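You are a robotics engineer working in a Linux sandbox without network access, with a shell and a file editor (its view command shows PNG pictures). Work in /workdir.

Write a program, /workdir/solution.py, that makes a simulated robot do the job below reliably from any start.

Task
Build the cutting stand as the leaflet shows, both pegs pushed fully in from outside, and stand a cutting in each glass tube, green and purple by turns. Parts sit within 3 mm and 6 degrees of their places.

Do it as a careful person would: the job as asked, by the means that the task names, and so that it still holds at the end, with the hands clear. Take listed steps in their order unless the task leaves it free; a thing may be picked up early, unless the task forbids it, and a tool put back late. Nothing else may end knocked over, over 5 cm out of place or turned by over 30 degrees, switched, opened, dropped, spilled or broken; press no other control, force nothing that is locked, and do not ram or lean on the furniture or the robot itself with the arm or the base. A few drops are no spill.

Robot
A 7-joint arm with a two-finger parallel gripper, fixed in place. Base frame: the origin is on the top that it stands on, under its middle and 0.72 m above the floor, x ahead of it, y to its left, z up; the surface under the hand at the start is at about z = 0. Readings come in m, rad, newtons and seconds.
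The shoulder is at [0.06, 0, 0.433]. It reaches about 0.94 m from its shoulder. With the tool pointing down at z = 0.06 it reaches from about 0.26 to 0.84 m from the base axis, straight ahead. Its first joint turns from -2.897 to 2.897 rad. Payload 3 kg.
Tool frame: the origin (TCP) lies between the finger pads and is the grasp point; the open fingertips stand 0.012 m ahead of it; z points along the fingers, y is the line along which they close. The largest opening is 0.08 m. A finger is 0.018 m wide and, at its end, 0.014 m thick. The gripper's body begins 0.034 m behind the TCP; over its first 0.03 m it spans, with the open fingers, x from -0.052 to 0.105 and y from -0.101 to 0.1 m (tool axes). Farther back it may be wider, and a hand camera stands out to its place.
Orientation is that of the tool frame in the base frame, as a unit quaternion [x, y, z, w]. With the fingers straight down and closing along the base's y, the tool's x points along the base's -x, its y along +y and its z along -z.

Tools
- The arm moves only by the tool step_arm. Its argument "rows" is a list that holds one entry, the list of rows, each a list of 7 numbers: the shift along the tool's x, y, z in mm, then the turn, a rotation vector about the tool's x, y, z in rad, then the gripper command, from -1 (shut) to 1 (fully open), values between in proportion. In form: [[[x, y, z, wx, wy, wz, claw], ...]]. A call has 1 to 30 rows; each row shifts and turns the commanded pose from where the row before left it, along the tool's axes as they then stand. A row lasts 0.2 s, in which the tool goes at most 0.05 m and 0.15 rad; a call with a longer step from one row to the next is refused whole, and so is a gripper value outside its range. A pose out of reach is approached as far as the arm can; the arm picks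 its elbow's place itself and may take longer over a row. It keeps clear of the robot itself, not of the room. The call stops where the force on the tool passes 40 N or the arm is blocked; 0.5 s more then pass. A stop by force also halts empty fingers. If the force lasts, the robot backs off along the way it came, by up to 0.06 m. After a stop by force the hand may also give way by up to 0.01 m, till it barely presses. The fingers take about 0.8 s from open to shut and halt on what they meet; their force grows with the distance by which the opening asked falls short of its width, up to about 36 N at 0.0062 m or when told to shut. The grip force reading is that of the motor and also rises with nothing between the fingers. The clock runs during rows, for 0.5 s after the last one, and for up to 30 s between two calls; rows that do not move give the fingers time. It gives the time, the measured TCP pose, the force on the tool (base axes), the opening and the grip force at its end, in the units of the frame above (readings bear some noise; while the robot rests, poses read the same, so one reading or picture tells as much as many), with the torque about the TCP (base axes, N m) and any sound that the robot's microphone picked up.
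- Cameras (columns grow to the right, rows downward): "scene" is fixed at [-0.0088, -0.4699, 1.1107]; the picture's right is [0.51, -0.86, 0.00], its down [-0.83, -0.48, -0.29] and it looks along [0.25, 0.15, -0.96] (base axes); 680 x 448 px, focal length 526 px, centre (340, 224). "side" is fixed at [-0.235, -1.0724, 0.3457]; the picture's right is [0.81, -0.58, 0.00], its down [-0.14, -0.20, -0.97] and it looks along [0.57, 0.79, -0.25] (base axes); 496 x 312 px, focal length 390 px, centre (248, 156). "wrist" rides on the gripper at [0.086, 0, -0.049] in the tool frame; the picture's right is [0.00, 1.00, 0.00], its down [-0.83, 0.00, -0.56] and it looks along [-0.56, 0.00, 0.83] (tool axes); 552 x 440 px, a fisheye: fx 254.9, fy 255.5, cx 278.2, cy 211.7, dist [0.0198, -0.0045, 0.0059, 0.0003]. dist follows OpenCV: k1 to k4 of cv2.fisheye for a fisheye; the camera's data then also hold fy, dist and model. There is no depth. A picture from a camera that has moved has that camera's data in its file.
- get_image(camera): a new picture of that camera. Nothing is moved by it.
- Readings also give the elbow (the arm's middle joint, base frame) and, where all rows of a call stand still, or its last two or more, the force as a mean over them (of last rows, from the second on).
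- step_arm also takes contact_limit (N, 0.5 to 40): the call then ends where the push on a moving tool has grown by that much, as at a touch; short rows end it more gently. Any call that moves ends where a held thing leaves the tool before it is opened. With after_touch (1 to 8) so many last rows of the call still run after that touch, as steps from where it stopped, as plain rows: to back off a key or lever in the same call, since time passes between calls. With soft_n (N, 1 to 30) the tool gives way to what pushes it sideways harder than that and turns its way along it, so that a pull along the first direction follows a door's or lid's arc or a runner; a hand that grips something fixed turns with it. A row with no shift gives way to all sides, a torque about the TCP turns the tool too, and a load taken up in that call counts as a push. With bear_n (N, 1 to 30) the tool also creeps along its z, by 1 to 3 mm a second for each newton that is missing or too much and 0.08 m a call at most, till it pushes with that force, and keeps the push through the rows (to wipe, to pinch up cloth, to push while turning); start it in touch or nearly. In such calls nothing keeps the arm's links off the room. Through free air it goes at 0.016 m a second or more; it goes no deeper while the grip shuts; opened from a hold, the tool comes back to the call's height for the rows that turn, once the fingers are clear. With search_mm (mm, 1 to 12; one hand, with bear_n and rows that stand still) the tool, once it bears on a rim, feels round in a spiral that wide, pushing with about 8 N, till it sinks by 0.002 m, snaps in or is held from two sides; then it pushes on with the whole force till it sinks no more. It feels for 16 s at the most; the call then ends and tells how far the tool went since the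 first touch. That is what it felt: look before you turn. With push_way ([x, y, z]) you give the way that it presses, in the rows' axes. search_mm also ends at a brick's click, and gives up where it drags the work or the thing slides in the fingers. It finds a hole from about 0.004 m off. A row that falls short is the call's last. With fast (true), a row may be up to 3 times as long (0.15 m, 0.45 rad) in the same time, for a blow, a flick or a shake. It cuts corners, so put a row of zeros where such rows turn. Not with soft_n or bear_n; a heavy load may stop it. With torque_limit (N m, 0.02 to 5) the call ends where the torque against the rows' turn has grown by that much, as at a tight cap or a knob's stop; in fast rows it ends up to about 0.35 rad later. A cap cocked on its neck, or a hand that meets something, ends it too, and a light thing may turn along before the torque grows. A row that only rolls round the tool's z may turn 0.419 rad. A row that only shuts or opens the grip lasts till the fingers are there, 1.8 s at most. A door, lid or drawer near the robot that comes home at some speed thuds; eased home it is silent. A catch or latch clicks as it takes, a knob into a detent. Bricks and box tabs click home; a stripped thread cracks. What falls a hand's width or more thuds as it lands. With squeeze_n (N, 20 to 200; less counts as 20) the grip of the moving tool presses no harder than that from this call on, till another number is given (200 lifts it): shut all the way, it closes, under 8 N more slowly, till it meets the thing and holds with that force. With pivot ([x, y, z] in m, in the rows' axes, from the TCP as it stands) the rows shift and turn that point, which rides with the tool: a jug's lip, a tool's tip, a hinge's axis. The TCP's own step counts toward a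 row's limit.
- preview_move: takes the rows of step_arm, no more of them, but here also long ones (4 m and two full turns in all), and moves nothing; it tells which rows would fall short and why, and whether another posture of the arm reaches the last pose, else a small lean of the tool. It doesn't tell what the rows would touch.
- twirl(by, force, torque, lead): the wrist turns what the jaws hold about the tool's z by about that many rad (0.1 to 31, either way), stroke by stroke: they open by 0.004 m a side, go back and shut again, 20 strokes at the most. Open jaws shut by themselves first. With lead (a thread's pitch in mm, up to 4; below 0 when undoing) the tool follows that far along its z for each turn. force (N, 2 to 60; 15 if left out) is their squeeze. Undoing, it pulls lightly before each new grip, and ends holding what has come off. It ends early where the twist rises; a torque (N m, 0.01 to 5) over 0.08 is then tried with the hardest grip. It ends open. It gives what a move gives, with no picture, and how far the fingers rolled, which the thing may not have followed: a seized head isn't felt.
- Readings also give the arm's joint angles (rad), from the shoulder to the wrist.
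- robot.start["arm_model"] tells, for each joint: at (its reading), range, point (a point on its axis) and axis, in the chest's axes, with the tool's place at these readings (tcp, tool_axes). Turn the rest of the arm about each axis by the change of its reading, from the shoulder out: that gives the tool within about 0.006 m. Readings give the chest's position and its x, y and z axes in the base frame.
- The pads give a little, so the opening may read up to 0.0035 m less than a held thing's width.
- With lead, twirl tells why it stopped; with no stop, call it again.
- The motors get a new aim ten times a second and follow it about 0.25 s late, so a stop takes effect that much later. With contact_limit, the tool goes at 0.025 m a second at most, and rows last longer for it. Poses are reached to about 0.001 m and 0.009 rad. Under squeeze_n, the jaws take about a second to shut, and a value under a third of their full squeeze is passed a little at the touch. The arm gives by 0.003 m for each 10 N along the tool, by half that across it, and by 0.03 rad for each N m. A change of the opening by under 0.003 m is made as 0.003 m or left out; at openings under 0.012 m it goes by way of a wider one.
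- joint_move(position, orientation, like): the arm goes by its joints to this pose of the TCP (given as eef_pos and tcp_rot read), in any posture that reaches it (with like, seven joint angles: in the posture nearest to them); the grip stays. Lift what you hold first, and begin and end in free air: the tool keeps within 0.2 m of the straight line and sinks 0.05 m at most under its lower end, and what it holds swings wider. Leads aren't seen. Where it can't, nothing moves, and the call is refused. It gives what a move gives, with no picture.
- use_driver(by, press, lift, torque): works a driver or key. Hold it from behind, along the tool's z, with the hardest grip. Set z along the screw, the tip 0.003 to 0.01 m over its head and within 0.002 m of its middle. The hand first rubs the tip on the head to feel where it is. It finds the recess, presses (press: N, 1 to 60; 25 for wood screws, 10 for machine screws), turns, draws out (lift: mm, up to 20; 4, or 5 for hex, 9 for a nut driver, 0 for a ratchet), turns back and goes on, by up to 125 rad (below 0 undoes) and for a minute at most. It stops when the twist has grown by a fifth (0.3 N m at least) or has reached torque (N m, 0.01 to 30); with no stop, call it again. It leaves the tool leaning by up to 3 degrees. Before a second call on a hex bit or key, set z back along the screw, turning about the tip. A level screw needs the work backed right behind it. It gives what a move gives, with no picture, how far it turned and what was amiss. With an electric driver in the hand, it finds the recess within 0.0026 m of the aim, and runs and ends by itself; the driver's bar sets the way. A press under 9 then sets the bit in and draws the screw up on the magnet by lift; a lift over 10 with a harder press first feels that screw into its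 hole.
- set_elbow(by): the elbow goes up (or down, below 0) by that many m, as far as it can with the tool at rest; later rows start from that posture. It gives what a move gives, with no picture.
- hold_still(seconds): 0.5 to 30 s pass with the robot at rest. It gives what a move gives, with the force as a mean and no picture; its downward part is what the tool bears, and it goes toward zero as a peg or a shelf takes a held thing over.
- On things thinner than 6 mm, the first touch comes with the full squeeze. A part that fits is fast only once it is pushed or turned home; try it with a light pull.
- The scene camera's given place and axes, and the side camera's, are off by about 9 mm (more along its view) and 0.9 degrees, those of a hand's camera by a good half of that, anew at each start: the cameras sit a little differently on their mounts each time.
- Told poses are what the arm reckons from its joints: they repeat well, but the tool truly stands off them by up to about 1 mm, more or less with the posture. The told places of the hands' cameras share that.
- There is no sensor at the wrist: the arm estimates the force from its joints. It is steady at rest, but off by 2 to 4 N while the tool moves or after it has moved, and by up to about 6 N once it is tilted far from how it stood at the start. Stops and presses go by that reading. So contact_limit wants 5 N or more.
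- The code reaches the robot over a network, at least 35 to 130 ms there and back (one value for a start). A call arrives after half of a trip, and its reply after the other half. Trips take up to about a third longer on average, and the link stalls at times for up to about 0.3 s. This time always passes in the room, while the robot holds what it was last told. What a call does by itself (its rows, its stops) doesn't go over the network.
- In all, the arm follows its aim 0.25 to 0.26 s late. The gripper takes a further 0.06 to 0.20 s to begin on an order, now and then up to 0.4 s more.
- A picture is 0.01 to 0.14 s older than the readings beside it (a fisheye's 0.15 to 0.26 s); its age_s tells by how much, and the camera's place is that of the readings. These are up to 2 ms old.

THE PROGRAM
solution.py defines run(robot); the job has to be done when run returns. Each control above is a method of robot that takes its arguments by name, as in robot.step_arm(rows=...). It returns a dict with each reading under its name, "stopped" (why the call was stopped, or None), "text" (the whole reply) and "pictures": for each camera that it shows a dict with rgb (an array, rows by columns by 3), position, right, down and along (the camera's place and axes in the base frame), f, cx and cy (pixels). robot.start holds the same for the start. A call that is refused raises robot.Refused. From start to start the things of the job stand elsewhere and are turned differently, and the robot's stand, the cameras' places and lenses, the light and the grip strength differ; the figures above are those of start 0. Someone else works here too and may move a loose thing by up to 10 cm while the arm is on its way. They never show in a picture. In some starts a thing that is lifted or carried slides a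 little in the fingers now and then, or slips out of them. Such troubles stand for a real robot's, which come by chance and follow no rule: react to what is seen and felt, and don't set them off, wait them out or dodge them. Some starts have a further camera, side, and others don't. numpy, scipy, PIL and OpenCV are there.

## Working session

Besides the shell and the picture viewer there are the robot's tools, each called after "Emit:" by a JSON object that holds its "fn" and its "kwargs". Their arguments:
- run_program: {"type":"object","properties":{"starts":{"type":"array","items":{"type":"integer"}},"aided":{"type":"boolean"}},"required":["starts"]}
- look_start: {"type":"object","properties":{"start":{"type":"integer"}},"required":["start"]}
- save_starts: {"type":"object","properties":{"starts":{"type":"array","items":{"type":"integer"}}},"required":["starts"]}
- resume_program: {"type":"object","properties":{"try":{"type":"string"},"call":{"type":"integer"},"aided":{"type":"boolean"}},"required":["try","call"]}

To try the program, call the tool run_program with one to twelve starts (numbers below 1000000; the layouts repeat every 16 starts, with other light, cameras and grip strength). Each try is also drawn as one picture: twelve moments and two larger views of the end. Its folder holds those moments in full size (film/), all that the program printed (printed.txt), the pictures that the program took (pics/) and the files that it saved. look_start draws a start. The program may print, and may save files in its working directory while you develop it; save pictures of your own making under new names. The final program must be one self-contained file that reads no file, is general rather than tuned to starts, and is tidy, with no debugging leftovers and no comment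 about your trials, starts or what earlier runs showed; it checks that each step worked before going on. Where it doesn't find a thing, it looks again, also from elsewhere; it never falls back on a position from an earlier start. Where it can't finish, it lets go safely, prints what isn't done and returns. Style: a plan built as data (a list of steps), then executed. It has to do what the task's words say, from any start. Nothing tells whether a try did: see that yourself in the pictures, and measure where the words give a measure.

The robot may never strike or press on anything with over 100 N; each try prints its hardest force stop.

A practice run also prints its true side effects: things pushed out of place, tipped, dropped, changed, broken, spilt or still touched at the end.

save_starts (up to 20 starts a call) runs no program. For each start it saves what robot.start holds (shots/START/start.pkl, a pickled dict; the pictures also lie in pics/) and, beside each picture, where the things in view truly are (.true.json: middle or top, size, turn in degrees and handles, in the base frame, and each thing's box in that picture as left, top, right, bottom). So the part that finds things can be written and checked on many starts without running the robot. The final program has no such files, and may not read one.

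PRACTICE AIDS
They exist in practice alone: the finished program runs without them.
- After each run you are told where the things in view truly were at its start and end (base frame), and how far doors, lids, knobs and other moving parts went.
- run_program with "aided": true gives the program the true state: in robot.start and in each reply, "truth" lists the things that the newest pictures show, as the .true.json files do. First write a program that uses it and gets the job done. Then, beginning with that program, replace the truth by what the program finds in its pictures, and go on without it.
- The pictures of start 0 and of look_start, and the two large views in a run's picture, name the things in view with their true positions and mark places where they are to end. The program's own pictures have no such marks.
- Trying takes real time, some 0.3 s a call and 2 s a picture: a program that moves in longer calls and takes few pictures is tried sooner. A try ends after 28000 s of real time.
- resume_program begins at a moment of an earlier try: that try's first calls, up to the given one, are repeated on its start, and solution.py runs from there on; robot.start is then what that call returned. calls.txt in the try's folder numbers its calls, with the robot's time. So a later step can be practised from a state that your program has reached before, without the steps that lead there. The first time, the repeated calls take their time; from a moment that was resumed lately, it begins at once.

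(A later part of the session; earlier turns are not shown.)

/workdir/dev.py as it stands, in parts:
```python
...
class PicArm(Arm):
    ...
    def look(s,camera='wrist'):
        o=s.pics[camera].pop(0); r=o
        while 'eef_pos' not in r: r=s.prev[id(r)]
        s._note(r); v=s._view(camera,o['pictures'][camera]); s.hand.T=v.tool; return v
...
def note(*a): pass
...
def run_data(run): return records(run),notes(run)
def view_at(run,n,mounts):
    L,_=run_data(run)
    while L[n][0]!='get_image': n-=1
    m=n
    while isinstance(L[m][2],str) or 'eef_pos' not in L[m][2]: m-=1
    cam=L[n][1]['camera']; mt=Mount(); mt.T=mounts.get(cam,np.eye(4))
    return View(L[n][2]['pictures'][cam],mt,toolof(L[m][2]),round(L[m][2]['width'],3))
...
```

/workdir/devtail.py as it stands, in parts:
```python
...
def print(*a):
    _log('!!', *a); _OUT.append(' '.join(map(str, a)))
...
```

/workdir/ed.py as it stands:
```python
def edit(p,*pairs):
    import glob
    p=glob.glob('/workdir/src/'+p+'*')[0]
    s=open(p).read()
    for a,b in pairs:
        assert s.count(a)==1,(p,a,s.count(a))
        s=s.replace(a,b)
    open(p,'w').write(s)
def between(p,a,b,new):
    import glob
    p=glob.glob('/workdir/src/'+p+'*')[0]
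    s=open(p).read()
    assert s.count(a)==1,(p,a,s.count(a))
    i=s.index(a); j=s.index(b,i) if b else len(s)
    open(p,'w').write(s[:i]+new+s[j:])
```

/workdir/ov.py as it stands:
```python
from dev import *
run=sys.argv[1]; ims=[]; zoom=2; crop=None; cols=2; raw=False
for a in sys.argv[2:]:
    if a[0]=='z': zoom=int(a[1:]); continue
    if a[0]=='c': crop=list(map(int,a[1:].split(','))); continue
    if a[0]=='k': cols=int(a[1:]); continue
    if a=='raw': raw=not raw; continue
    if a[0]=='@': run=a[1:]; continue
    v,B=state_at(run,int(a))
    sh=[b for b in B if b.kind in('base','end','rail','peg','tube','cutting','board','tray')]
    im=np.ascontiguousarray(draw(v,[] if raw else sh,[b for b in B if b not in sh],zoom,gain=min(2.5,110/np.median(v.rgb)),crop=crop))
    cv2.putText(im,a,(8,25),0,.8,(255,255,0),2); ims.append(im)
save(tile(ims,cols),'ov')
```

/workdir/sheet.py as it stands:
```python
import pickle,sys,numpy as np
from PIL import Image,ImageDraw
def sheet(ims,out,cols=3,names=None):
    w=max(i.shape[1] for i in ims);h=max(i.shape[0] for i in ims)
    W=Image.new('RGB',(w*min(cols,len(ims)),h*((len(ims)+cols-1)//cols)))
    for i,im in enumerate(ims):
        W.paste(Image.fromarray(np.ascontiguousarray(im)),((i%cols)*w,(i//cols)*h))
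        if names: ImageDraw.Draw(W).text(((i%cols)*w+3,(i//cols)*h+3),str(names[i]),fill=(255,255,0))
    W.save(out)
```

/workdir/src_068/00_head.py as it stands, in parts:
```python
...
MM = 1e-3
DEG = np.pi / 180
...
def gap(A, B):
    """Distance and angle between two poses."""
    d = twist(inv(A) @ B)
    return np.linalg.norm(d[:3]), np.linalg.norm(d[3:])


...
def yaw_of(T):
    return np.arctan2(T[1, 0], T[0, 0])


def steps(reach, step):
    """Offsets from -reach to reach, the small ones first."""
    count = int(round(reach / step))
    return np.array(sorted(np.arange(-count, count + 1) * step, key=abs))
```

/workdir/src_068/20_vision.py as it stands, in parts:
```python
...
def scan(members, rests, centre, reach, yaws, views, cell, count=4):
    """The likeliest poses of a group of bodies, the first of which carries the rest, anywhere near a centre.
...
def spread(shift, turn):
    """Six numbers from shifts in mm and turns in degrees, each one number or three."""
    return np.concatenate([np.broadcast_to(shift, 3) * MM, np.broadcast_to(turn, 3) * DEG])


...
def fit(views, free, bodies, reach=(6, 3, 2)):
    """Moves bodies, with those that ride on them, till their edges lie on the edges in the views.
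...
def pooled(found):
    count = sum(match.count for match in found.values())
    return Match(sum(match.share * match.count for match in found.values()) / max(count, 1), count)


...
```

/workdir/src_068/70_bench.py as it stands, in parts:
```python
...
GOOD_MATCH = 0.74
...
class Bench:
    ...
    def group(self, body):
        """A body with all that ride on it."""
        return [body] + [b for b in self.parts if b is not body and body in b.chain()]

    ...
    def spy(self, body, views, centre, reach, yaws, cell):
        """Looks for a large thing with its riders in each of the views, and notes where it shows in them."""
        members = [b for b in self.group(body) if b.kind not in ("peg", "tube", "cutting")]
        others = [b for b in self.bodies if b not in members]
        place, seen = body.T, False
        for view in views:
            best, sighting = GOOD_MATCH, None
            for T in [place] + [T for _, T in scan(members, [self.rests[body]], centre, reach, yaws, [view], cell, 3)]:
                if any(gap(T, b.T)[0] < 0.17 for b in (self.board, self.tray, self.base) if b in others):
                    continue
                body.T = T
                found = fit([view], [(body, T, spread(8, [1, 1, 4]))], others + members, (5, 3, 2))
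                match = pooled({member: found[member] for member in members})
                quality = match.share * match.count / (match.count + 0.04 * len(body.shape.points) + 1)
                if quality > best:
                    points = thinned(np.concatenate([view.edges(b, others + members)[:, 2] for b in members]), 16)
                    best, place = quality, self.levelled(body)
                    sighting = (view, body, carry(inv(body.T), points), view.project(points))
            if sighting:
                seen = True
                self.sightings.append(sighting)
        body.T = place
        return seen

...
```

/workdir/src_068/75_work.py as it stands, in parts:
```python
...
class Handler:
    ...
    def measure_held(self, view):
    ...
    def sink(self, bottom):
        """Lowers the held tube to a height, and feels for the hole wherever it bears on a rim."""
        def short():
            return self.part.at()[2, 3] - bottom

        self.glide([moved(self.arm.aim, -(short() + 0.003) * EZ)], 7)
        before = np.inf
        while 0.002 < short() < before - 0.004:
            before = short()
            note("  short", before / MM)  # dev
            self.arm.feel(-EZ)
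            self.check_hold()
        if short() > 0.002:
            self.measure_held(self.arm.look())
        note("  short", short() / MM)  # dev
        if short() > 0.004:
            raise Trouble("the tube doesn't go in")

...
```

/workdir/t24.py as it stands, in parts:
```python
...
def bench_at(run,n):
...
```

View /workdir/v/ov.png

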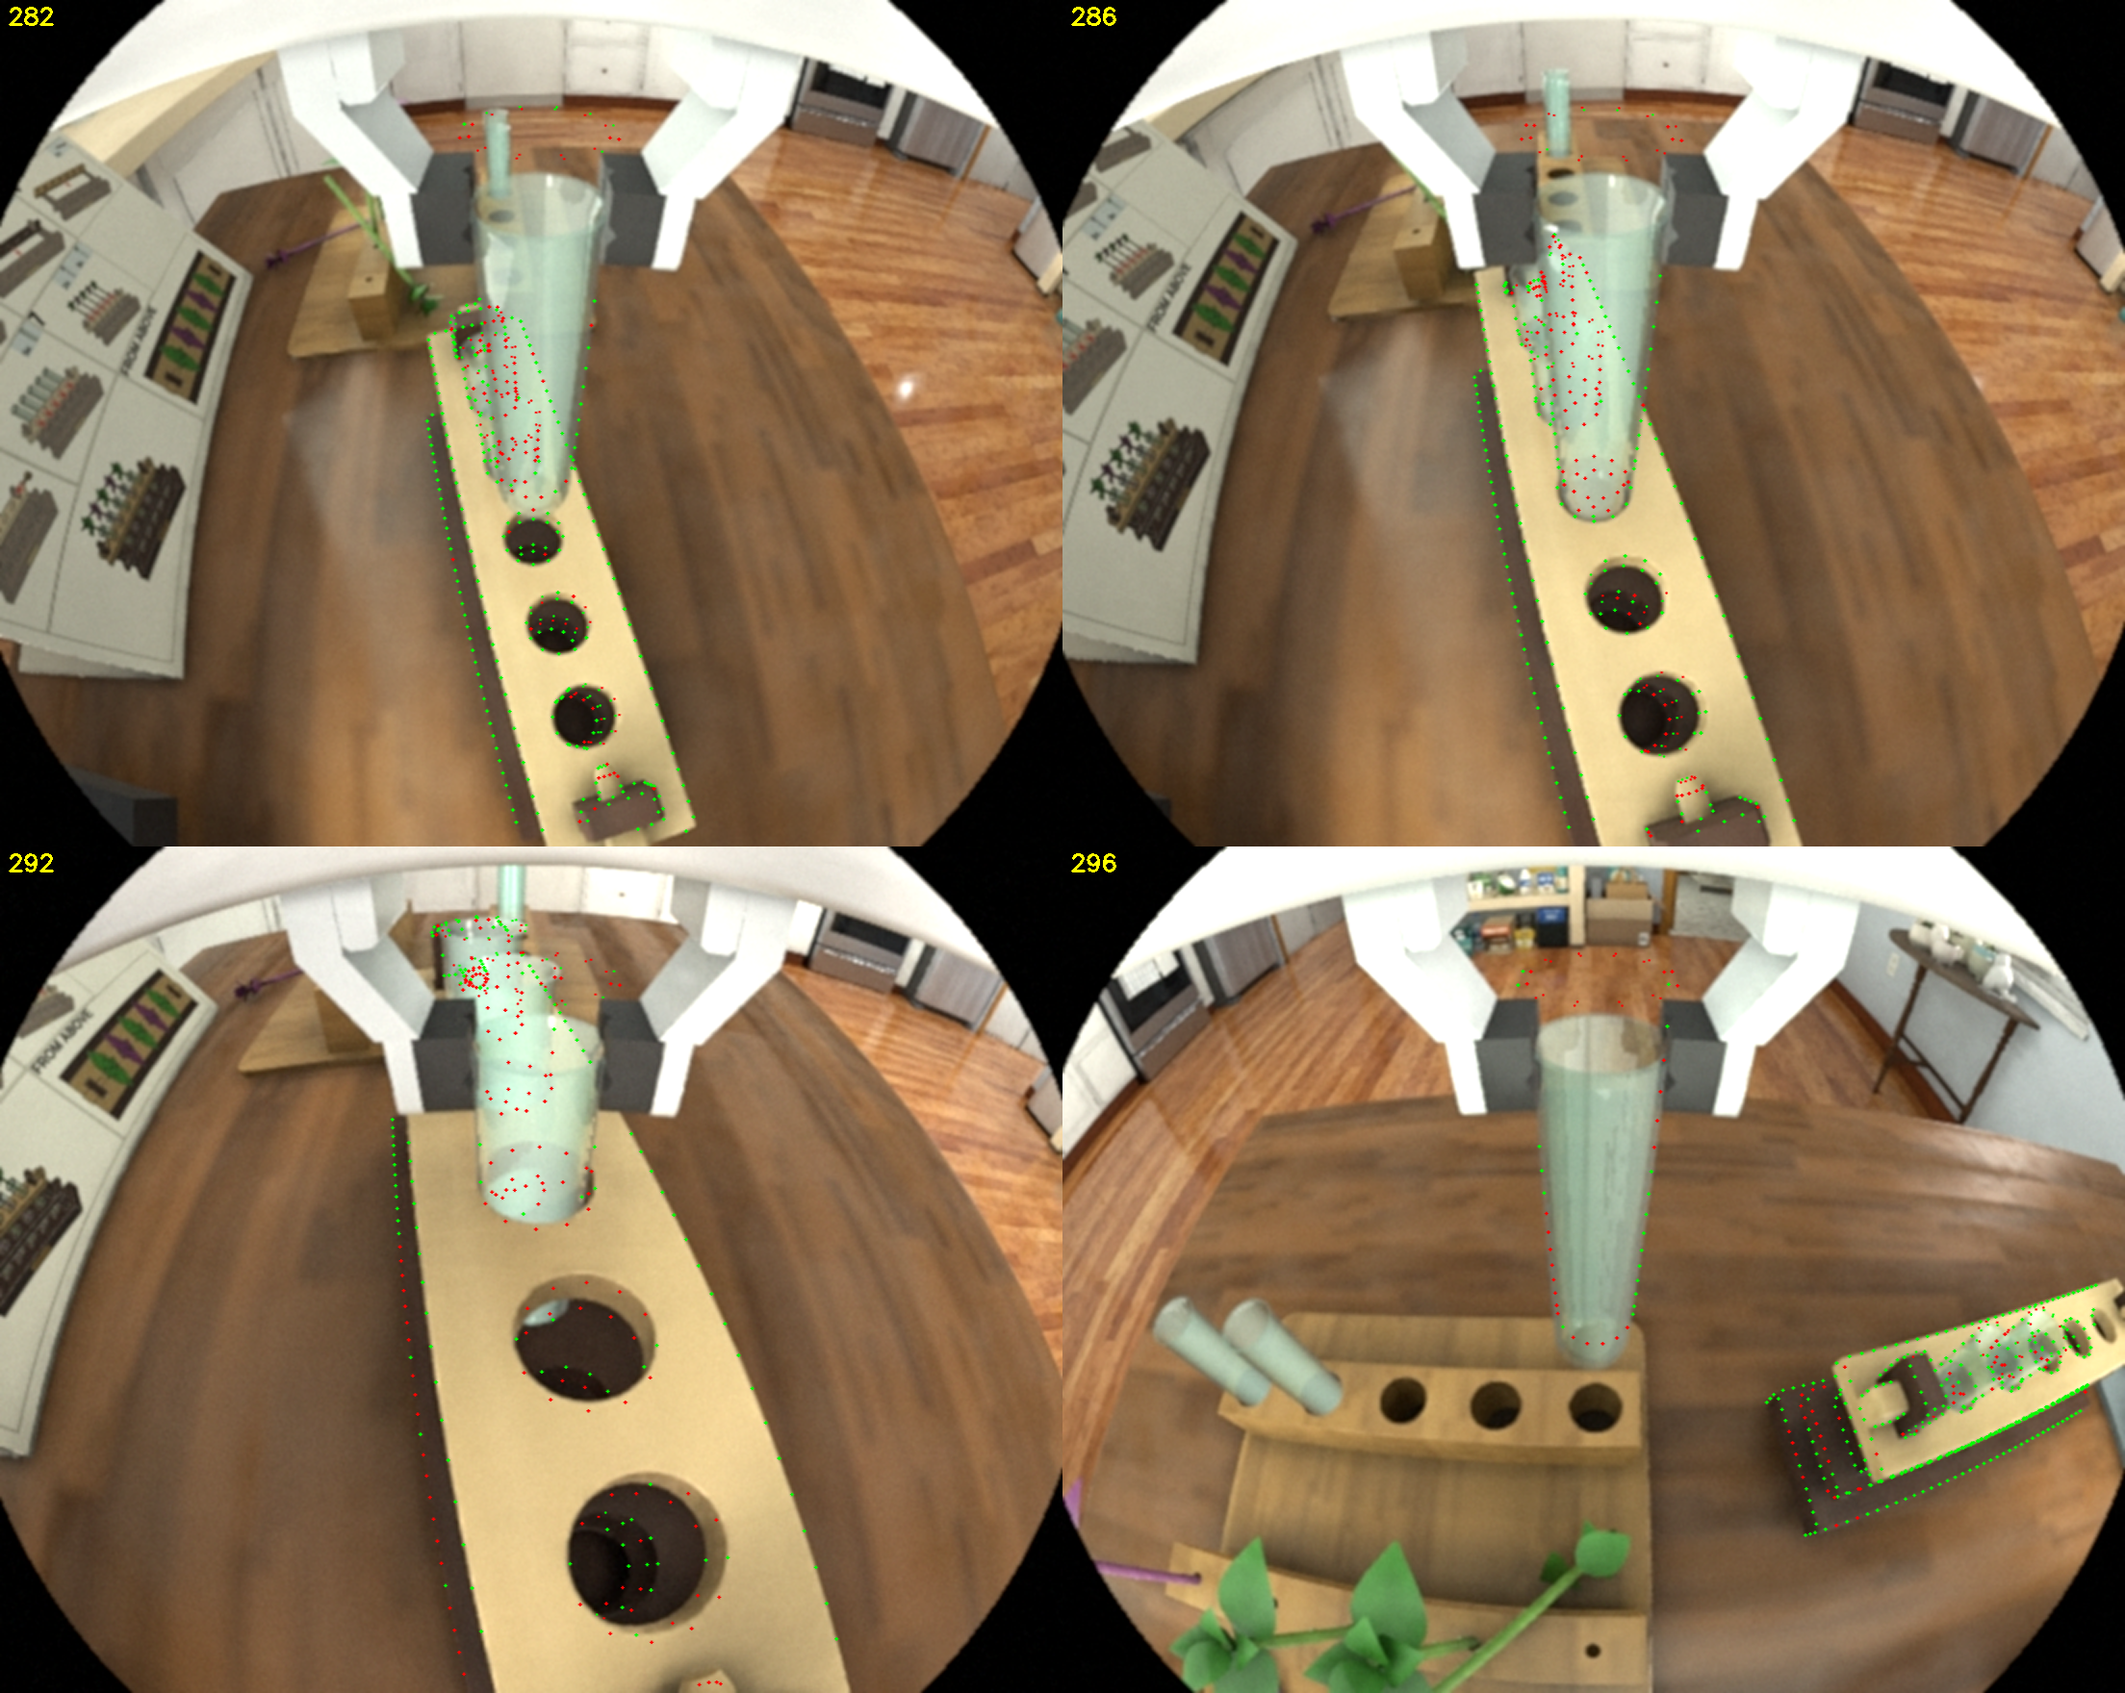

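```bash
cd /workdir && cat > t90.py <<'E'
import re,glob,numpy as np
S=[]
for f in glob.glob('runs/06[38]_start*/log.txt')+glob.glob('runs/054_start*/log.txt')+glob.glob('runs/035_start*/log.txt'):
    for l in open(f):
        m=re.match(r'\[(\d+)\]\s+stand ([\d.]+) (\d+)',l)
        if m: S.append((float(m[2]),int(m[3]),f.split('/')[1],int(m[1])))
s=np.array([x[0] for x in S]); print(len(s),np.percentile(s,[0,0.1,0.5,1,2,5,10,50]))
for x in sorted(S)[:45]: print(x)
E
./py t90.py; grep -h "search base" runs/0[3-6]*_start*/log.txt | awk '{print $4}' | sort | uniq -c; grep -l "search base False" runs/0[3-6]*_start*/log.txt
```

```text
5198 [0.   0.   0.   0.   0.52 0.63 0.67 0.79]
(0.0, 0, '035_start10009', 391)
(0.0, 0, '035_start10009', 426)
(0.0, 0, '035_start1043', 363)
(0.0, 0, '035_start1043', 366)
(0.0, 0, '035_start1043', 368)
(0.0, 0, '035_start11004', 405)
(0.0, 0, '035_start11004', 428)
(0.0, 0, '035_start12014', 388)
(0.0, 0, '035_start12014', 679)
(0.0, 0, '035_start2018', 708)
(0.0, 0, '035_start2018', 767)
(0.0, 0, '035_start3014', 765)
(0.0, 0, '035_start4007', 479)
(0.0, 0, '035_start5002', 406)
(0.0, 0, '035_start5002', 409)
(0.0, 0, '035_start5002', 445)
(0.0, 0, '035_start6015', 722)
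(0.0, 0, '035_start7011', 541)
(0.0, 0, '035_start8005', 373)
(0.0, 0, '054_start20000', 502)
(0.0, 0, '054_start20001', 431)
(0.0, 0, '054_start20001', 466)
(0.0, 0, '054_start20001', 469)
(0.0, 0, '054_start20004', 358)
(0.0, 0, '054_start20004', 399)
(0.0, 0, '054_start20004', 507)
(0.0, 0, '054_start20011', 543)
(0.0, 0, '054_start20011', 546)
(0.0, 0, '054_start20011', 649)
(0.0, 0, '054_start20013', 427)
(0.0, 0, '054_start20013', 639)
(0.0, 0, '054_start20028', 390)
(0.0, 0, '054_start20030', 423)
(0.0, 0, '054_start20030', 544)
(0.0, 0, '063_start20027', 512)
(0.0, 0, '063_start20027', 617)
(0.0, 0, '063_start20027', 620)
(0.0, 0, '063_start20032', 589)
(0.0, 0, '063_start20034', 707)
(0.0, 0, '063_start20035', 368)
(0.0, 0, '063_start20035', 371)
(0.0, 0, '063_start20035', 517)
(0.0, 0, '063_start20039', 464)
(0.0, 0, '063_start20039', 593)
(0.0, 0, '063_start20041', 452)
     23 False
     39 True
runs/068_start30002/log.txt
runs/068_start30003/log.txt
runs/068_start30009/log.txt
```

```bash
cd /workdir && cat > t90.py <<'E'
import re,glob,numpy as np
S=[]
for f in glob.glob('runs/06[38]_start*/log.txt')+glob.glob('runs/054_start*/log.txt')+glob.glob('runs/035_start*/log.txt'):
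    for l in open(f):
        m=re.match(r'\[(\d+)\]\s+stand ([\d.]+) (\d+)',l)
        if m and int(m[3])>=15: S.append((float(m[2]),int(m[3]),f.split('/')[1],int(m[1])))
s=np.array([x[0] for x in S]); print(len(s),np.percentile(s,[0,0.1,0.5,1,2,5,10,50]))
for x in sorted(S)[:40]: print(x)
E
./py t90.py; grep -H -B3 "search base" runs/068_start30002/log.txt | cut -c1-170; grep -c "search base" runs/0[3-6]*_start*/log.txt | grep -v ":0"; nproc
```

```text
5079 [0.34    0.41078 0.51    0.5578  0.6     0.64    0.67    0.79   ]
(0.34, 156, '035_start8005', 521)
(0.35, 15, '063_start20042', 571)
(0.35, 75, '068_start30010', 221)
(0.38, 78, '054_start20023', 224)
(0.38, 129, '068_start30000', 508)
(0.41, 124, '054_start20031', 323)
(0.42, 114, '063_start20039', 562)
(0.42, 123, '063_start20040', 439)
(0.44, 16, '054_start20006', 613)
(0.44, 203, '068_start30000', 510)
(0.45, 129, '054_start20031', 321)
(0.48, 79, '054_start20031', 234)
(0.48, 84, '035_start7011', 218)
(0.49, 78, '068_start30011', 259)
(0.49, 80, '068_start30011', 279)
(0.49, 81, '068_start30011', 276)
(0.49, 149, '054_start20021', 562)
(0.49, 181, '068_start30000', 592)
(0.5, 39, '068_start30009', 461)
(0.5, 193, '054_start20031', 694)
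(0.5, 219, '068_start30000', 634)
(0.51, 80, '035_start8005', 238)
(0.51, 80, '068_start30007', 283)
(0.51, 81, '063_start20027', 251)
(0.51, 322, '035_start3014', 365)
(0.51, 332, '063_start20041', 349)
(0.51, 371, '068_start30003', 359)
(0.52, 80, '063_start20035', 218)
(0.52, 82, '054_start20018', 216)
(0.52, 363, '068_start30003', 386)
(0.53, 36, '068_start30009', 509)
(0.53, 76, '063_start20027', 622)
(0.53, 85, '068_start30007', 281)
(0.53, 233, '063_start20045', 542)
(0.53, 260, '068_start30009', 598)
(0.53, 276, '068_start30000', 594)
(0.53, 383, '068_start30002', 360)
(0.54, 50, '068_start30002', 177)
(0.54, 161, '063_start20039', 560)
(0.54, 186, '068_start30009', 560)
runs/068_start30002/log.txt-[27] === step room round the base t 51.9 cpu 27
runs/068_start30002/log.txt-[32] drag base Match(share=0.8966863745202621, count=192) [ 239.96 -280.05   22.13   -0.17    0.09  -88.57] [ 259.55 -280.4    22.      0.    
runs/068_start30002/log.txt-[34] width 0.0126 squeeze 39.0 off [ 0.45  0.16 -0.6   0.11  0.34  0.17]
runs/068_start30002/log.txt:[43] search base True [ 258.45 -280.55   22.      0.      0.   -100.29]
--
runs/068_start30002/log.txt-[354] width 0.0252 squeeze 23.8 off [ 0.02  0.09 -0.21  0.24  0.22  0.12]
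runs/068_start30002/log.txt-[360]     held 0.77 45 [-0.13  0.15 -0.17  0.06 -0.23 -0.05]
runs/068_start30002/log.txt-[360]     stand 0.53 383 False [ 257.88 -286.94   22.02   -0.12   -0.14 -100.91] lean 0.0
runs/068_start30002/log.txt:[367] search base False [ 257.88 -286.94   22.02   -0.12   -0.14 -100.91]
runs/068_start30002/log.txt:[373] search base False [ 257.88 -286.94   22.02   -0.12   -0.14 -100.91]
runs/068_start30002/log.txt-!! tube 4 in the stand: the base has moved
runs/068_start30002/log.txt-[373] === step tube 5 in the stand t 696.1 cpu 63
runs/068_start30002/log.txt:[379] search base True [ 257.34 -287.36   22.      0.      0.   -100.98]
runs/030_start18/log.txt:1
runs/030_start23/log.txt:1
runs/030_start27/log.txt:1
runs/030_start31/log.txt:1
runs/031_start16/log.txt:1
runs/031_start24/log.txt:1
runs/031_start28/log.txt:1
runs/031_start33/log.txt:1
runs/031_start43/log.txt:1
runs/035_start11004/log.txt:1
runs/035_start2018/log.txt:1
runs/035_start4007/log.txt:1
runs/035_start6015/log.txt:1
runs/035_start9000/log.txt:1
runs/054_start20000/log.txt:1
runs/054_start20001/log.txt:1
runs/054_start20006/log.txt:1
runs/054_start20011/log.txt:1
runs/054_start20018/log.txt:1
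runs/054_start20023/log.txt:1
runs/054_start20028/log.txt:1
runs/054_start20031/log.txt:1
runs/063_start20027/log.txt:1
runs/063_start20032/log.txt:1
runs/063_start20034/log.txt:1
runs/063_start20039/log.txt:1
runs/063_start20040/log.txt:1
runs/063_start20042/log.txt:1
runs/063_start20044/log.txt:1
runs/068_start30000/log.txt:1
runs/068_start30001/log.txt:1
runs/068_start30002/log.txt:4
runs/068_start30003/log.txt:10
runs/068_start30007/log.txt:1
runs/068_start30008/log.txt:1
runs/068_start30009/log.txt:14
runs/068_start30011/log.txt:1
2
```

```bash
cd /workdir && cat > t91.py <<'E'
from dev import *
from t24 import bench_at
def cands(run,n0,ns):
    w=bench_at(run,n0); b=w.bench; body=b.base; L,N=run_data(run); mounts=N[-1][2]['mounts']
    members=[x for x in b.group(body) if x.kind not in ('peg','tube','cutting')]
    others=[x for x in b.bodies if x not in b.group(body)]
    true=body.T.copy()
    for n in ns:
        if L[n][0]!='get_image': continue
        view=view_at(run,n,mounts); out=[]
        for T in [true]+[T for _,T in scan(members,[b.rests[body]],true[:3,3],0.3,yaw_of(true)+steps(88,2)*DEG,[view],0.003,8)]:
            body.T=T
            found=fit([view],[(body,T,spread(8,[1,1,4]))],others+members,(5,3,2))
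            m=pooled({x:found[x] for x in members}); q=m.share*m.count/(m.count+0.04*len(body.shape.points)+1)
            out.append((round(q,2),round(gap(true,body.T)[0]*1e3)))
        body.T=true; print(run,n,out)
cands('068_start30003',383,range(387,412))
cands('068_start30009',456,range(462,490))
cands('068_start30002',354,range(361,380))
E
./py t91.py
```

```text
068_start30003 389 [(0.67, 1), (0.67, 1), (0.54, 43), (0.46, 39), (0.48, 81), (0.3, 123), (0.47, 79), (0.26, 124), (0.22, 146)]
068_start30003 392 [(0.74, 1), (0.73, 1), (0.37, 15), (0.42, 42), (0.54, 39), (0.27, 18), (0.34, 250), (0.24, 36), (0.37, 17)]
068_start30003 395 [(0.67, 1), (0.67, 1), (0.51, 41), (0.49, 40), (0.45, 80), (0.42, 81), (0.21, 94), (0.2, 60), (0.31, 266)]
068_start30003 398 [(0.7, 2), (0.71, 2), (0.52, 41), (0.33, 27), (0.49, 26), (0.2, 155), (0.2, 295), (0.2, 260), (0.28, 62)]
068_start30003 401 [(0.64, 1), (0.63, 2), (0.65, 40), (0.53, 42), (0.63, 79), (0.43, 81), (0.6, 118), (0.23, 54), (0.46, 14)]
068_start30003 404 [(0.73, 1), (0.73, 1), (0.45, 15), (0.42, 42), (0.36, 211), (0.42, 54), (0.52, 40), (0.26, 23), (0.31, 30)]
068_start30003 407 [(0.69, 0), (0.69, 0), (0.52, 40), (0.52, 41), (0.49, 81), (0.44, 81), (0.4, 119), (0.2, 89), (0.21, 202)]
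068_start30003 410 [(0.67, 2), (0.67, 2), (0.49, 41), (0.29, 64), (0.2, 153), (0.33, 27), (0.3, 47), (0.18, 143), (0.2, 258)]
068_start30009 465 [(0.68, 0), (0.69, 0), (0.37, 131), (0.18, 106), (0.4, 205), (0.24, 189), (0.14, 75), (0.38, 235), (0.39, 168)]
068_start30009 469 [(0.64, 1), (0.64, 1), (0.24, 191), (0.28, 109), (0.35, 29), (0.42, 151), (0.19, 107), (0.19, 191), (0.24, 155)]
068_start30009 472 [(0.66, 1), (0.67, 1), (0.48, 40), (0.44, 40), (0.23, 17), (0.18, 58), (0.16, 43), (0.3, 224), (0.18, 34)]
068_start30009 475 [(0.72, 1), (0.72, 1), (0.22, 219), (0.18, 212), (0.15, 215), (0.2, 223), (0.2, 241), (0.43, 253), (0.19, 244)]
068_start30009 478 [(0.67, 1), (0.67, 1), (0.21, 216), (0.2, 265), (0.17, 236), (0.16, 226), (0.2, 249), (0.22, 206), (0.17, 223)]
068_start30009 481 [(0.72, 1), (0.73, 1), (0.38, 193), (0.23, 158), (0.2, 24), (0.19, 177), (0.24, 147), (0.24, 190), (0.3, 132)]
068_start30009 484 [(0.68, 1), (0.68, 1), (0.45, 40), (0.45, 40), (0.22, 15), (0.15, 61), (0.19, 42), (0.17, 51), (0.39, 79)]
068_start30009 487 [(0.7, 1), (0.7, 1), (0.23, 220), (0.2, 232), (0.45, 256), (0.25, 234), (0.41, 280), (0.21, 244), (0.24, 307)]
068_start30002 364 [(0.58, 1), (0.58, 1), (0.41, 42), (0.35, 44), (0.23, 79), (0.24, 15), (0.21, 119), (0.25, 94), (0.26, 38)]
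068_start30002 367 [(0.68, 1), (0.2, 92), (0.69, 1), (0.22, 60), (0.26, 84), (0.21, 62), (0.2, 67), (0.24, 113), (0.2, 100)]
068_start30002 370 [(0.72, 4), (0.72, 4), (0.59, 41), (0.53, 41), (0.17, 218), (0.29, 313), (0.47, 81), (0.21, 196), (0.15, 233)]
068_start30002 373 [(0.59, 1), (0.59, 1), (0.34, 27), (0.34, 28), (0.31, 104), (0.28, 40), (0.28, 22), (0.44, 40), (0.22, 97)]
068_start30002 376 [(0.75, 2), (0.75, 2), (0.67, 39), (0.57, 37), (0.47, 78), (0.63, 14), (0.58, 53), (0.16, 300), (0.53, 47)]
068_start30002 379 [(0.54, 1), (0.54, 1), (0.33, 14), (0.24, 21), (0.44, 40), (0.36, 39), (0.3, 66), (0.32, 22), (0.39, 80)]
```

```bash
cd /workdir && cat > e1.py <<'E'
from ed import edit
edit('70',("""        place, seen = body.T, False
        for view in views:
            best, sighting = GOOD_MATCH, None
""","""        place, seen = body.T, False
        grace = 0.08 * (body is self.base and len(members) > 3)     # much of a built stand lies in shade or behind glass
        for view in views:
            best, sighting = GOOD_MATCH - grace, None
"""),
("""(match.count + 0.04 * len(body.shape.points) + 1)
""","""(match.count + 0.04 * len(body.shape.points) + 1) + grace * (T is place)
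"""))
edit('75',("""        if short() > 0.002:
            self.measure_held(self.arm.look())
        note("  short", short() / MM)  # dev
        if short() > 0.004:
""","""        note("  short", short() / MM)  # dev
        if short() > 0.024:     # by less, it is past the last rim and may only have slid down in the fingers
"""))
E
./py e1.py; sed -n 318,400p runs/068_start30002/log.txt | cut -c1-170
```

```text
[446]   sight green cutting Match(share=np.float64(0.8285714285714286), count=35) [ 4.29  4.78 -0.13  2.83  2.15  0.28]
[446] === step purple cutting in tube 2 t 870.9 cpu 73
[446] take purple cutting False (np.float64(15.9), array([  2.73,   9.66,  49.28,  65.07,  87.8 , -40.77]))
[454] recognise purple cutting Match(share=np.float64(0.9565217391304348), count=46) [ -0.78  -0.39  -3.89  -0.68   0.24 -22.2 ]
[454] take purple cutting False None
[462] recognise purple cutting Match(share=np.float64(0.9772727272727273), count=44) [ 0.15 -1.43  1.63 -1.64 -0.05  5.64]
[462] take purple cutting False None
[462] loosen Slide False [227.23 175.23   2.5    0.   -82.27   8.1 ]
!! purple cutting in tube 2: the purple cutting is hard to get at
[462] === step green cutting in tube 3 t 897.8 cpu 77
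[462] take green cutting True (np.float64(3.2), array([ -4.06,   3.15, 112.04, 180.  ,  60.  , 142.21]))
[469] recognise green cutting Match(share=np.float64(0.967741935483871), count=31) [-0.1   0.98  2.3   0.7  -0.25  0.21]
[469] take green cutting True (np.float64(3.6), array([  -4.28,    2.86,  112.04, -180.  ,   60.  ,  146.24]))
[474] recognise green cutting Match(share=np.float64(0.8787878787878788), count=33) [ 0.35  0.72 -0.03  0.43 -0.12  0.9 ]
[477] width 0.0041 squeeze 8.3 off [-0.17  0.33 -0.01  0.01  0.08  0.01]
[483]     held 0.9 39 [ 0.74  0.85  0.09  6.16 -0.33  3.85]
[483]     stand 0.64 74 False [ 257.75 -286.4    22.24   -0.01   -0.05 -100.91] lean -0.0
[484]   gate 91.95645524328606 tip 0 [0. 0. 0.]
[485]       land [-0.36  0.25]
[486]     held 0.87 39 [-0.16  0.75 -0.07  5.44  0.57  3.43]
[486]     stand 0.58 148 False [ 258.3  -286.44   22.04    0.01   -0.03 -101.07] lean 0.0
[486]   before [-1.66  0.75  0.42]
[488]     held 0.84 38 [-2.69 -0.85 -1.49 -9.64 -1.09 -5.21]
[488]     stand 0.62 242 False [ 258.04 -286.93   22.08   -0.02   -0.16 -100.95] lean -0.0
[488]   inside [  0.46  -1.09 -15.71]
[497]     stand 0.67 265 False [ 257.99 -286.4    22.26    0.01   -0.11 -100.93] lean 0.0
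[497]   sight green cutting Match(share=np.float64(0.8947368421052632), count=19) [  7.13  -4.29   2.85  -1.22  -0.53 -15.55]
[500]     stand 0.74 604 False [ 257.55 -285.66   21.86    0.01   -0.05 -101.01] lean 0.0
[500]   sight green cutting Match(share=np.float64(0.9722222222222222), count=36) [  0.79  -9.6   -0.32  -1.29   2.58 -13.29]
[500] === step purple cutting in tube 4 t 967.9 cpu 81
[500] take purple cutting False (np.float64(14.0), array([ -0.87,   9.42,  25.6 , -84.64, -87.11, 179.86]))
[506] recognise purple cutting Match(share=np.float64(0.9782608695652174), count=46) [  0.62  -3.52  -3.21  -1.24  -1.64 -42.96]
[506] take purple cutting False None
[512] recognise purple cutting Match(share=np.float64(0.9555555555555556), count=45) [  0.84   0.31  -0.26   0.57  -0.78 -15.64]
[512] take purple cutting False (np.float64(10.8), array([ -10.63,    0.9 ,  120.78, -173.83,   42.2 , -179.49]))
[517] recognise purple cutting Match(share=np.float64(0.9782608695652174), count=46) [-0.14  0.13 -0.03  0.04  0.01  0.59]
[520] width 0.0037 squeeze 6.7 off [ 0.89 -0.1  -0.33 -0.01 -0.14  0.12]
  [522] STOP row 2: the held thing left the tool; the commanded pose is now the measured one F=[0.1, -0.6, -0.6]
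!! purple cutting in tube 4: the purple cutting slipped out of the fingers
[522] === step green cutting in tube 5 t 1000.3 cpu 84
[534] search purple cutting True [ 384.85 -869.      1.65  -70.22  -65.81  -18.65]
[534] take green cutting False (np.float64(12.8), array([-8.49,  4.89, 59.39, 98.77, 85.61, 68.92]))
[540] recognise green cutting Match(share=np.float64(1.0), count=43) [-0.93 -0.34  1.16  0.04  0.54 -8.86]
[540] take green cutting False (np.float64(12.6), array([ -9.09,   3.48,  32.11, 126.88,  86.97, 106.08]))
[545] recognise green cutting Match(share=np.float64(1.0), count=34) [-0.76  0.64  0.42  0.68  0.61  0.38]
[548] width 0.0041 squeeze 8.5 off [ 0.43  0.29 -0.04 -0.03 -0.1  -0.22]
[553]     held 1.0 38 [0.3  0.59 0.32 1.91 1.04 2.55]
[569] search green cutting True [  -2.54 -615.37    2.88  -79.07   57.34   24.2 ]
[569] take green cutting True (np.float64(3.3), array([  -4.37,   -2.72,  112.04, -180.  ,   60.  , -148.12]))
[575] recognise green cutting Match(share=np.float64(0.9347826086956522), count=46) [ 0.61  0.3   0.26  0.42 -0.07 -9.57]
[575] take green cutting True (np.float64(3.1), array([  -3.86,   -3.4 ,  112.04, -180.  ,   60.  , -138.65]))
[580] recognise green cutting Match(share=np.float64(0.9777777777777777), count=45) [-0.16  0.16 -0.21 -0.05  0.15  0.73]
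[583] width 0.0044 squeeze 9.3 off [ 0.23  0.73  0.17  0.2  -0.01 -0.01]
[589]     held 0.92 37 [ 1.92 -0.4   1.61 -6.46 -0.14 -3.45]
[589]     stand 0.93 1 False [ 258.03 -286.08   21.92   -0.02    0.01 -100.92] lean 0.0
[590]   gate 91.53644776630856 tip 0 [0. 0. 0.]
[591]       land [ 0.32 -0.31]
[592]     held 0.92 37 [ 1.95 -0.4   1.54 -6.39 -0.18 -3.4 ]
[592]     stand 0.78 39 False [ 257.19 -286.43   21.93   -0.02    0.02 -100.86] lean 0.0
[592]   before [ 0.45  0.12 -0.02]
[594]     held 0.86 37 [ 2.39 -0.36  1.81 -5.73 -1.13 -3.02]
[594]     stand 0.63 163 False [ 257.18 -286.63   22.03   -0.02   -0.01 -100.97] lean -0.0
[594]   inside [  0.02  -1.69 -20.49]
[601]     stand 0.63 248 False [ 258.   -286.42   22.76    0.02   -0.06 -100.94] lean -0.0
[601]   sight green cutting Match(share=np.float64(1.0), count=18) [ 4.62  7.06  0.46  3.62 -0.25 36.27]
[605]     stand 0.71 372 False [ 257.26 -285.83   21.99   -0.07   -0.04 -100.99] lean 0.0
[605]   sight green cutting Match(share=np.float64(0.9444444444444444), count=36) [-4.33  3.52  2.04  5.03  4.33 35.99]
[605] === step purple cutting in tube 2 t 1155.1 cpu 94
[605] take purple cutting False (np.float64(11.9), array([  10.44,   -1.42,  118.85, -172.18,   50.49,   -1.27]))
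[612] recognise purple cutting Match(share=np.float64(0.9772727272727273), count=44) [-0.92  0.43  0.41  0.01  0.88 -4.43]
[612] take purple cutting False (np.float64(11.3), array([  10.19,   -0.4 ,  119.06, -175.18,   48.12,    1.69]))
[617] recognise purple cutting Match(share=np.float64(0.9782608695652174), count=46) [ 0.04  0.01 -0.12  0.06  0.03  0.61]
[620] width 0.0041 squeeze 7.4 off [-0.11 -0.09  0.4   0.01 -0.04  0.15]
  [624] STOP the held thing left the tool; the commanded pose is now the measured one F=[1.9, -0.1, 1.0]
!! purple cutting in tube 2: the part in the hand was lost on the way
[624] === step purple cutting in tube 4 t 1188.2 cpu 97
!! purple cutting in tube 4: the purple cutting slipped out of the fingers
[624] === step purple cutting in tube 2 t 1188.2 cpu 97
[636] search purple cutting True [ -19.61 -632.12    2.42  -80.6    51.29   41.94]
[636] take purple cutting True (np.float64(8.9), array([ -4.05,  -3.16, 112.04, 180.  , -60.  ,  37.98]))
[642] recognise purple cutting Match(share=np.float64(0.9565217391304348), count=46) [-0.22 -0.03  0.07  0.2  -0.07  3.13]
[642] take purple cutting True (np.float64(8.8), array([ -4.22,  -2.94, 112.04, 180.  , -60.  ,  34.87]))
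[647] recognise purple cutting Match(share=np.float64(0.717391304347826), count=46) [-0.01 -0.26 -0.01 -0.14  0.02  3.98]
```

```bash
cd /workdir && grep -n -B14 -A12 "doesn't show" runs/068_start30007/log.txt | cut -c1-170; grep -n -B4 -A8 "isn't where" runs/068_start30006/log.txt runs/068_start30010/log.txt | cut -c1-190 | sed 's/runs.068_start//'
```

```text
479-[649]   before [-0.69  0.01  1.84]
480-  [650] STOP row 3 touch F=[2.1, 2.3, -1.8]
481-[652]     held 0.95 37 [ 5.13  2.86  2.14 13.48 -0.83  3.91]
482-[652]     stand 0.62 221 False [367.95  55.26  21.83   0.1   -0.04  65.15] lean -0.0
483-[652]   inside [ -0.72  -0.06 -24.8 ]
484-  [653] STOP row 4 touch F=[2.3, 2.1, -0.5]
485-[660]     stand 0.8 239 False [368.59  54.76  22.28  -0.15   0.09  64.93] lean 0.0
486-[660]   sight green cutting Match(share=np.float64(0.05555555555555555), count=18) [ 1.34 -3.28 26.24 -5.95  1.47 68.75]
487-[664]     stand 0.88 401 False [368.24  55.21  22.03  -0.1   -0.02  64.91] lean 0.0
488-[664]   sight green cutting Match(share=np.float64(0.2222222222222222), count=36) [  2.79   4.49  -0.44   1.11  -0.26 -20.41]
489-[668]     stand 0.8 631 False [366.89  55.72  21.48   0.16  -0.1   64.77] lean 0.0
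490-[668]   sight green cutting Match(share=np.float64(0.22857142857142856), count=35) [  2.6    5.     0.35   1.01  -0.29 -20.34]
491-[671]     stand 0.73 248 False [368.63  54.86  21.69  -0.21  -0.04  64.99] lean 0.0
492-[671]   sight green cutting Match(share=np.float64(0.125), count=32) [-5.83  4.19 -0.11  5.23  2.44 85.48]
493:!! green cutting in tube 5: the green cutting doesn't show on the stand
494-[671] === step green cutting in tube 5 t 1186.5 cpu 103
495-[683] search green cutting True [417.03 -55.02   2.05  77.17 -62.21 -23.3 ]
496-[683] take green cutting True (np.float64(4.1), array([  7.22,   3.75, 103.77, 180.  ,  60.  ,  27.46]))
497-[690] recognise green cutting Match(share=np.float64(0.9555555555555556), count=45) [  0.49  -0.18   0.02   0.22  -0.31 -11.43]
498-[690] take green cutting True (np.float64(4.3), array([   7.42,    6.01,  112.35, -180.  ,   75.  ,   38.99]))
499-[695] recognise green cutting Match(share=np.float64(0.9782608695652174), count=46) [-0.16 -0.29  0.11 -0.46  0.15  4.29]
500-[698] width 0.0042 squeeze 7.6 off [ 0.07 -0.04 -0.44 -0.08 -0.2   0.1 ]
501-[704]     held 0.97 36 [-3.98  1.07 -0.78  3.67 -0.22  1.23]
502-[704]     stand 0.79 5 False [368.25  55.11  22.1   -0.01  -0.01  65.22] lean -0.0
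503-[705]   gate 69.14631904738482 tip 0 [0. 0. 0.]
504-[706]       land [-0.04 -0.05]
505-[707]     held 0.95 37 [-4.76  0.84 -1.02  2.18 -0.2   0.78]
30006/log.txt-380-[538] take green cutting True (np.float64(4.4), array([  -8.62,    6.24,  115.22, -180.  ,   60.  ,  144.09]))
30006/log.txt-381-[544] recognise green cutting Match(share=np.float64(0.5434782608695652), count=46) [-0.97 -0.34 -3.41 -1.48 -3.95 -2.59]
30006/log.txt-382-[544] take green cutting True (np.float64(3.9), array([  -4.65,    2.2 ,  112.04, -180.  ,   60.  ,  154.66]))
30006/log.txt-383-[549] recognise green cutting Match(share=np.float64(0.021739130434782608), count=46) [ 0.76 -0.24  0.21  0.36 -0.54 -1.4 ]
30006/log.txt:384:!! green cutting in tube 3: the green cutting isn't where it was
30006/log.txt-385-[549] === step purple cutting in tube 4 t 958.4 cpu 98
30006/log.txt-386-[561] search green cutting True [498.53 318.3    2.17  74.35  71.69 -80.28]
30006/log.txt-387-[561] take purple cutting False None
30006/log.txt-388-[567] recognise purple cutting Match(share=np.float64(1.0), count=45) [-0.21  0.37  0.73  0.39  0.24 -3.96]
30006/log.txt-389-[567] take purple cutting False None
30006/log.txt-390-[567] loosen Sweep True [180.57 156.81   7.5   -0.   -87.55 -34.19]
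30006/log.txt-391-[571] sweep False [-0.19  0.14  0.19  0.16  0.17  0.05] [ 0.5  0.1 -1.2]
30006/log.txt-392-[572] swept [0.56 0.23 0.07 0.24 0.12 0.18] [-2.7  2.5 -0.5]
--
30010/log.txt-478-[589]   sight purple cutting Match(share=np.float64(0.8611111111111112), count=36) [  0.97   9.32   1.37   8.28  -0.03 -23.46]
30010/log.txt-479-[589] === step green cutting in tube 5 t 1027.3 cpu 86
30010/log.txt-480-[589] take green cutting True (np.float64(5.6), array([  -7.83,    5.46,  112.35, -180.  ,   75.  ,  145.12]))
30010/log.txt-481-[595] recognise green cutting Match(share=np.float64(0.34782608695652173), count=46) [ 0.36 -0.55 -3.62 -0.7   2.02 25.53]
30010/log.txt:482:!! green cutting in tube 5: the green cutting isn't where it was
30010/log.txt-483-[595] === step green cutting in tube 5 t 1037.9 cpu 87
30010/log.txt-484-[609] search green cutting True [ 612.84 -284.1     1.96  -75.63  -68.84   10.09]
30010/log.txt-485-[609] take green cutting True (np.float64(3.2), array([   9.95,   -3.77,  105.22, -180.  ,   60.  ,  -20.76]))
30010/log.txt-486-[616] recognise green cutting Match(share=np.float64(0.9782608695652174), count=46) [ 0.54 -0.14  0.05  0.01  0.27 -3.62]
30010/log.txt-487-[616] take green cutting True (np.float64(3.0), array([  9.93,  -3.83, 115.22, 180.  ,  60.  , -21.11]))
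30010/log.txt-488-[621] recognise green cutting Match(share=np.float64(1.0), count=46) [-0.36  0.06  0.27  0.16  0.16  1.88]
30010/log.txt-489-[624] width 0.0038 squeeze 5.5 off [ 0.06 -0.49 -0.26 -0.08  0.19  0.17]
30010/log.txt-490-[631]     held 1.0 38 [  0.19  -2.83   1.   -14.74  -1.85  -8.29]
```

```bash
cd /workdir && sed -n 462,484p runs/068_start30007/log.txt | cut -c1-170; sed -n 362,381p runs/068_start30006/log.txt | cut -c1-170; ./py ov.py 068_start30007 646 649 652 660 z2 k2
```

```text
[614]   inside [ -0.02  -0.38 -19.69]
[621]     stand 0.77 222 False [368.86  55.02  22.14  -0.13   0.    64.92] lean -0.0
[621]   sight purple cutting Match(share=np.float64(0.8260869565217391), count=23) [ -5.53  -3.71  25.96  -3.84   6.94 -12.78]
[625]     stand 0.88 442 False [368.18  55.33  21.73  -0.11  -0.01  65.03] lean -0.0
[625]   sight purple cutting Match(share=np.float64(0.9444444444444444), count=36) [-5.93  4.41  2.42  6.06  4.78  7.03]
[625] === step green cutting in tube 5 t 1094.5 cpu 97
[625] take green cutting True (np.float64(7.1), array([   9.54,   -0.35,   90.35, -180.  ,   75.  ,   -2.09]))
[633] recognise green cutting Match(share=np.float64(0.8913043478260869), count=46) [ 0.15  0.27  0.04 -0.05  0.09  2.06]
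[633] take green cutting True (np.float64(7.0), array([   9.52,   -0.7 ,   90.35, -180.  ,   75.  ,   -4.18]))
[638] recognise green cutting Match(share=np.float64(1.0), count=40) [-0.64 -0.23 -0.03 -0.1   0.37 -7.38]
[641] width 0.0042 squeeze 7.9 off [-0.24 -0.3  -0.05 -0.21  0.03 -0.15]
[646]     held 1.0 38 [ 0.76  1.71  0.74  7.21 -0.79  2.41]
[646]     stand 0.98 6 False [367.94  55.33  21.93  -0.01   0.    65.17] lean -0.0
[647]   gate 47.312389663169846 tip 0 [0. 0. 0.]
[648]       land [-0.24  0.2 ]
[649]     held 0.97 39 [-0.21  3.05  0.39 14.63 -1.14  4.15]
[649]     stand 0.71 150 False [368.22  55.31  21.63  -0.02  -0.11  64.99] lean -0.0
[649]   before [-0.69  0.01  1.84]
  [650] STOP row 3 touch F=[2.1, 2.3, -1.8]
[652]     held 0.95 37 [ 5.13  2.86  2.14 13.48 -0.83  3.91]
[652]     stand 0.62 221 False [367.95  55.26  21.83   0.1   -0.04  65.15] lean -0.0
[652]   inside [ -0.72  -0.06 -24.8 ]
  [653] STOP row 4 touch F=[2.3, 2.1, -0.5]
[489]     held 0.97 34 [-4.62  0.25 -0.53  2.32 -0.04  1.08]
[489]     stand 0.83 55 False [311.53 347.84  21.63   0.04  -0.01  81.95] lean 0.0
[489]   before [-0.81 -0.16 -0.35]
[491]     held 0.91 34 [-3.92  0.24 -0.72  2.1  -0.04  1.03]
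[491]     stand 0.83 181 False [311.41 347.66  21.73   0.08  -0.01  81.97] lean -0.0
[491]   inside [ -0.84  -0.62 -21.07]
[497]     stand 0.81 364 False [310.46 348.01  21.31   0.5    0.01  81.73] lean 0.0
[497]   sight purple cutting Match(share=np.float64(0.9444444444444444), count=18) [-5.88 -7.93  0.68 -6.65  6.27 14.37]
[501]     stand 0.76 622 False [311.61 347.1   21.26   0.21  -0.14  82.16] lean -0.0
[501]   sight purple cutting Match(share=np.float64(0.9722222222222222), count=36) [-4.84  1.    0.4  -0.14  6.15 18.7 ]
[501] === step green cutting in tube 3 t 865.8 cpu 90
[501] take green cutting False (np.float64(2.6), array([ -6.48,   1.86,  39.9 ,   6.62, -67.82, 159.22]))
[508] recognise green cutting Match(share=np.float64(1.0), count=46) [ 0.46 -0.16 -0.32 -0.55  0.24  6.35]
[508] take green cutting False (np.float64(2.3), array([ -5.23,   2.25,  38.93,  16.52, -77.22, 142.99]))
[513] recognise green cutting Match(share=np.float64(1.0), count=45) [-0.4  -0.04 -0.06  0.04  0.02  0.09]
[516] width 0.0038 squeeze 7.4 off [-0.13 -0.28  0.04 -0.13  0.21 -0.15]
[522]     held 1.0 33 [ 0.19 -0.23 -0.35  2.12 -0.92 -3.44]
[538] search green cutting True [558.81 333.21   2.3   78.99  61.38 -65.86]
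[538] take green cutting True (np.float64(4.4), array([  -8.62,    6.24,  115.22, -180.  ,   60.  ,  144.09]))
[544] recognise green cutting Match(share=np.float64(0.5434782608695652), count=46) [-0.97 -0.34 -3.41 -1.48 -3.95 -2.59]
```

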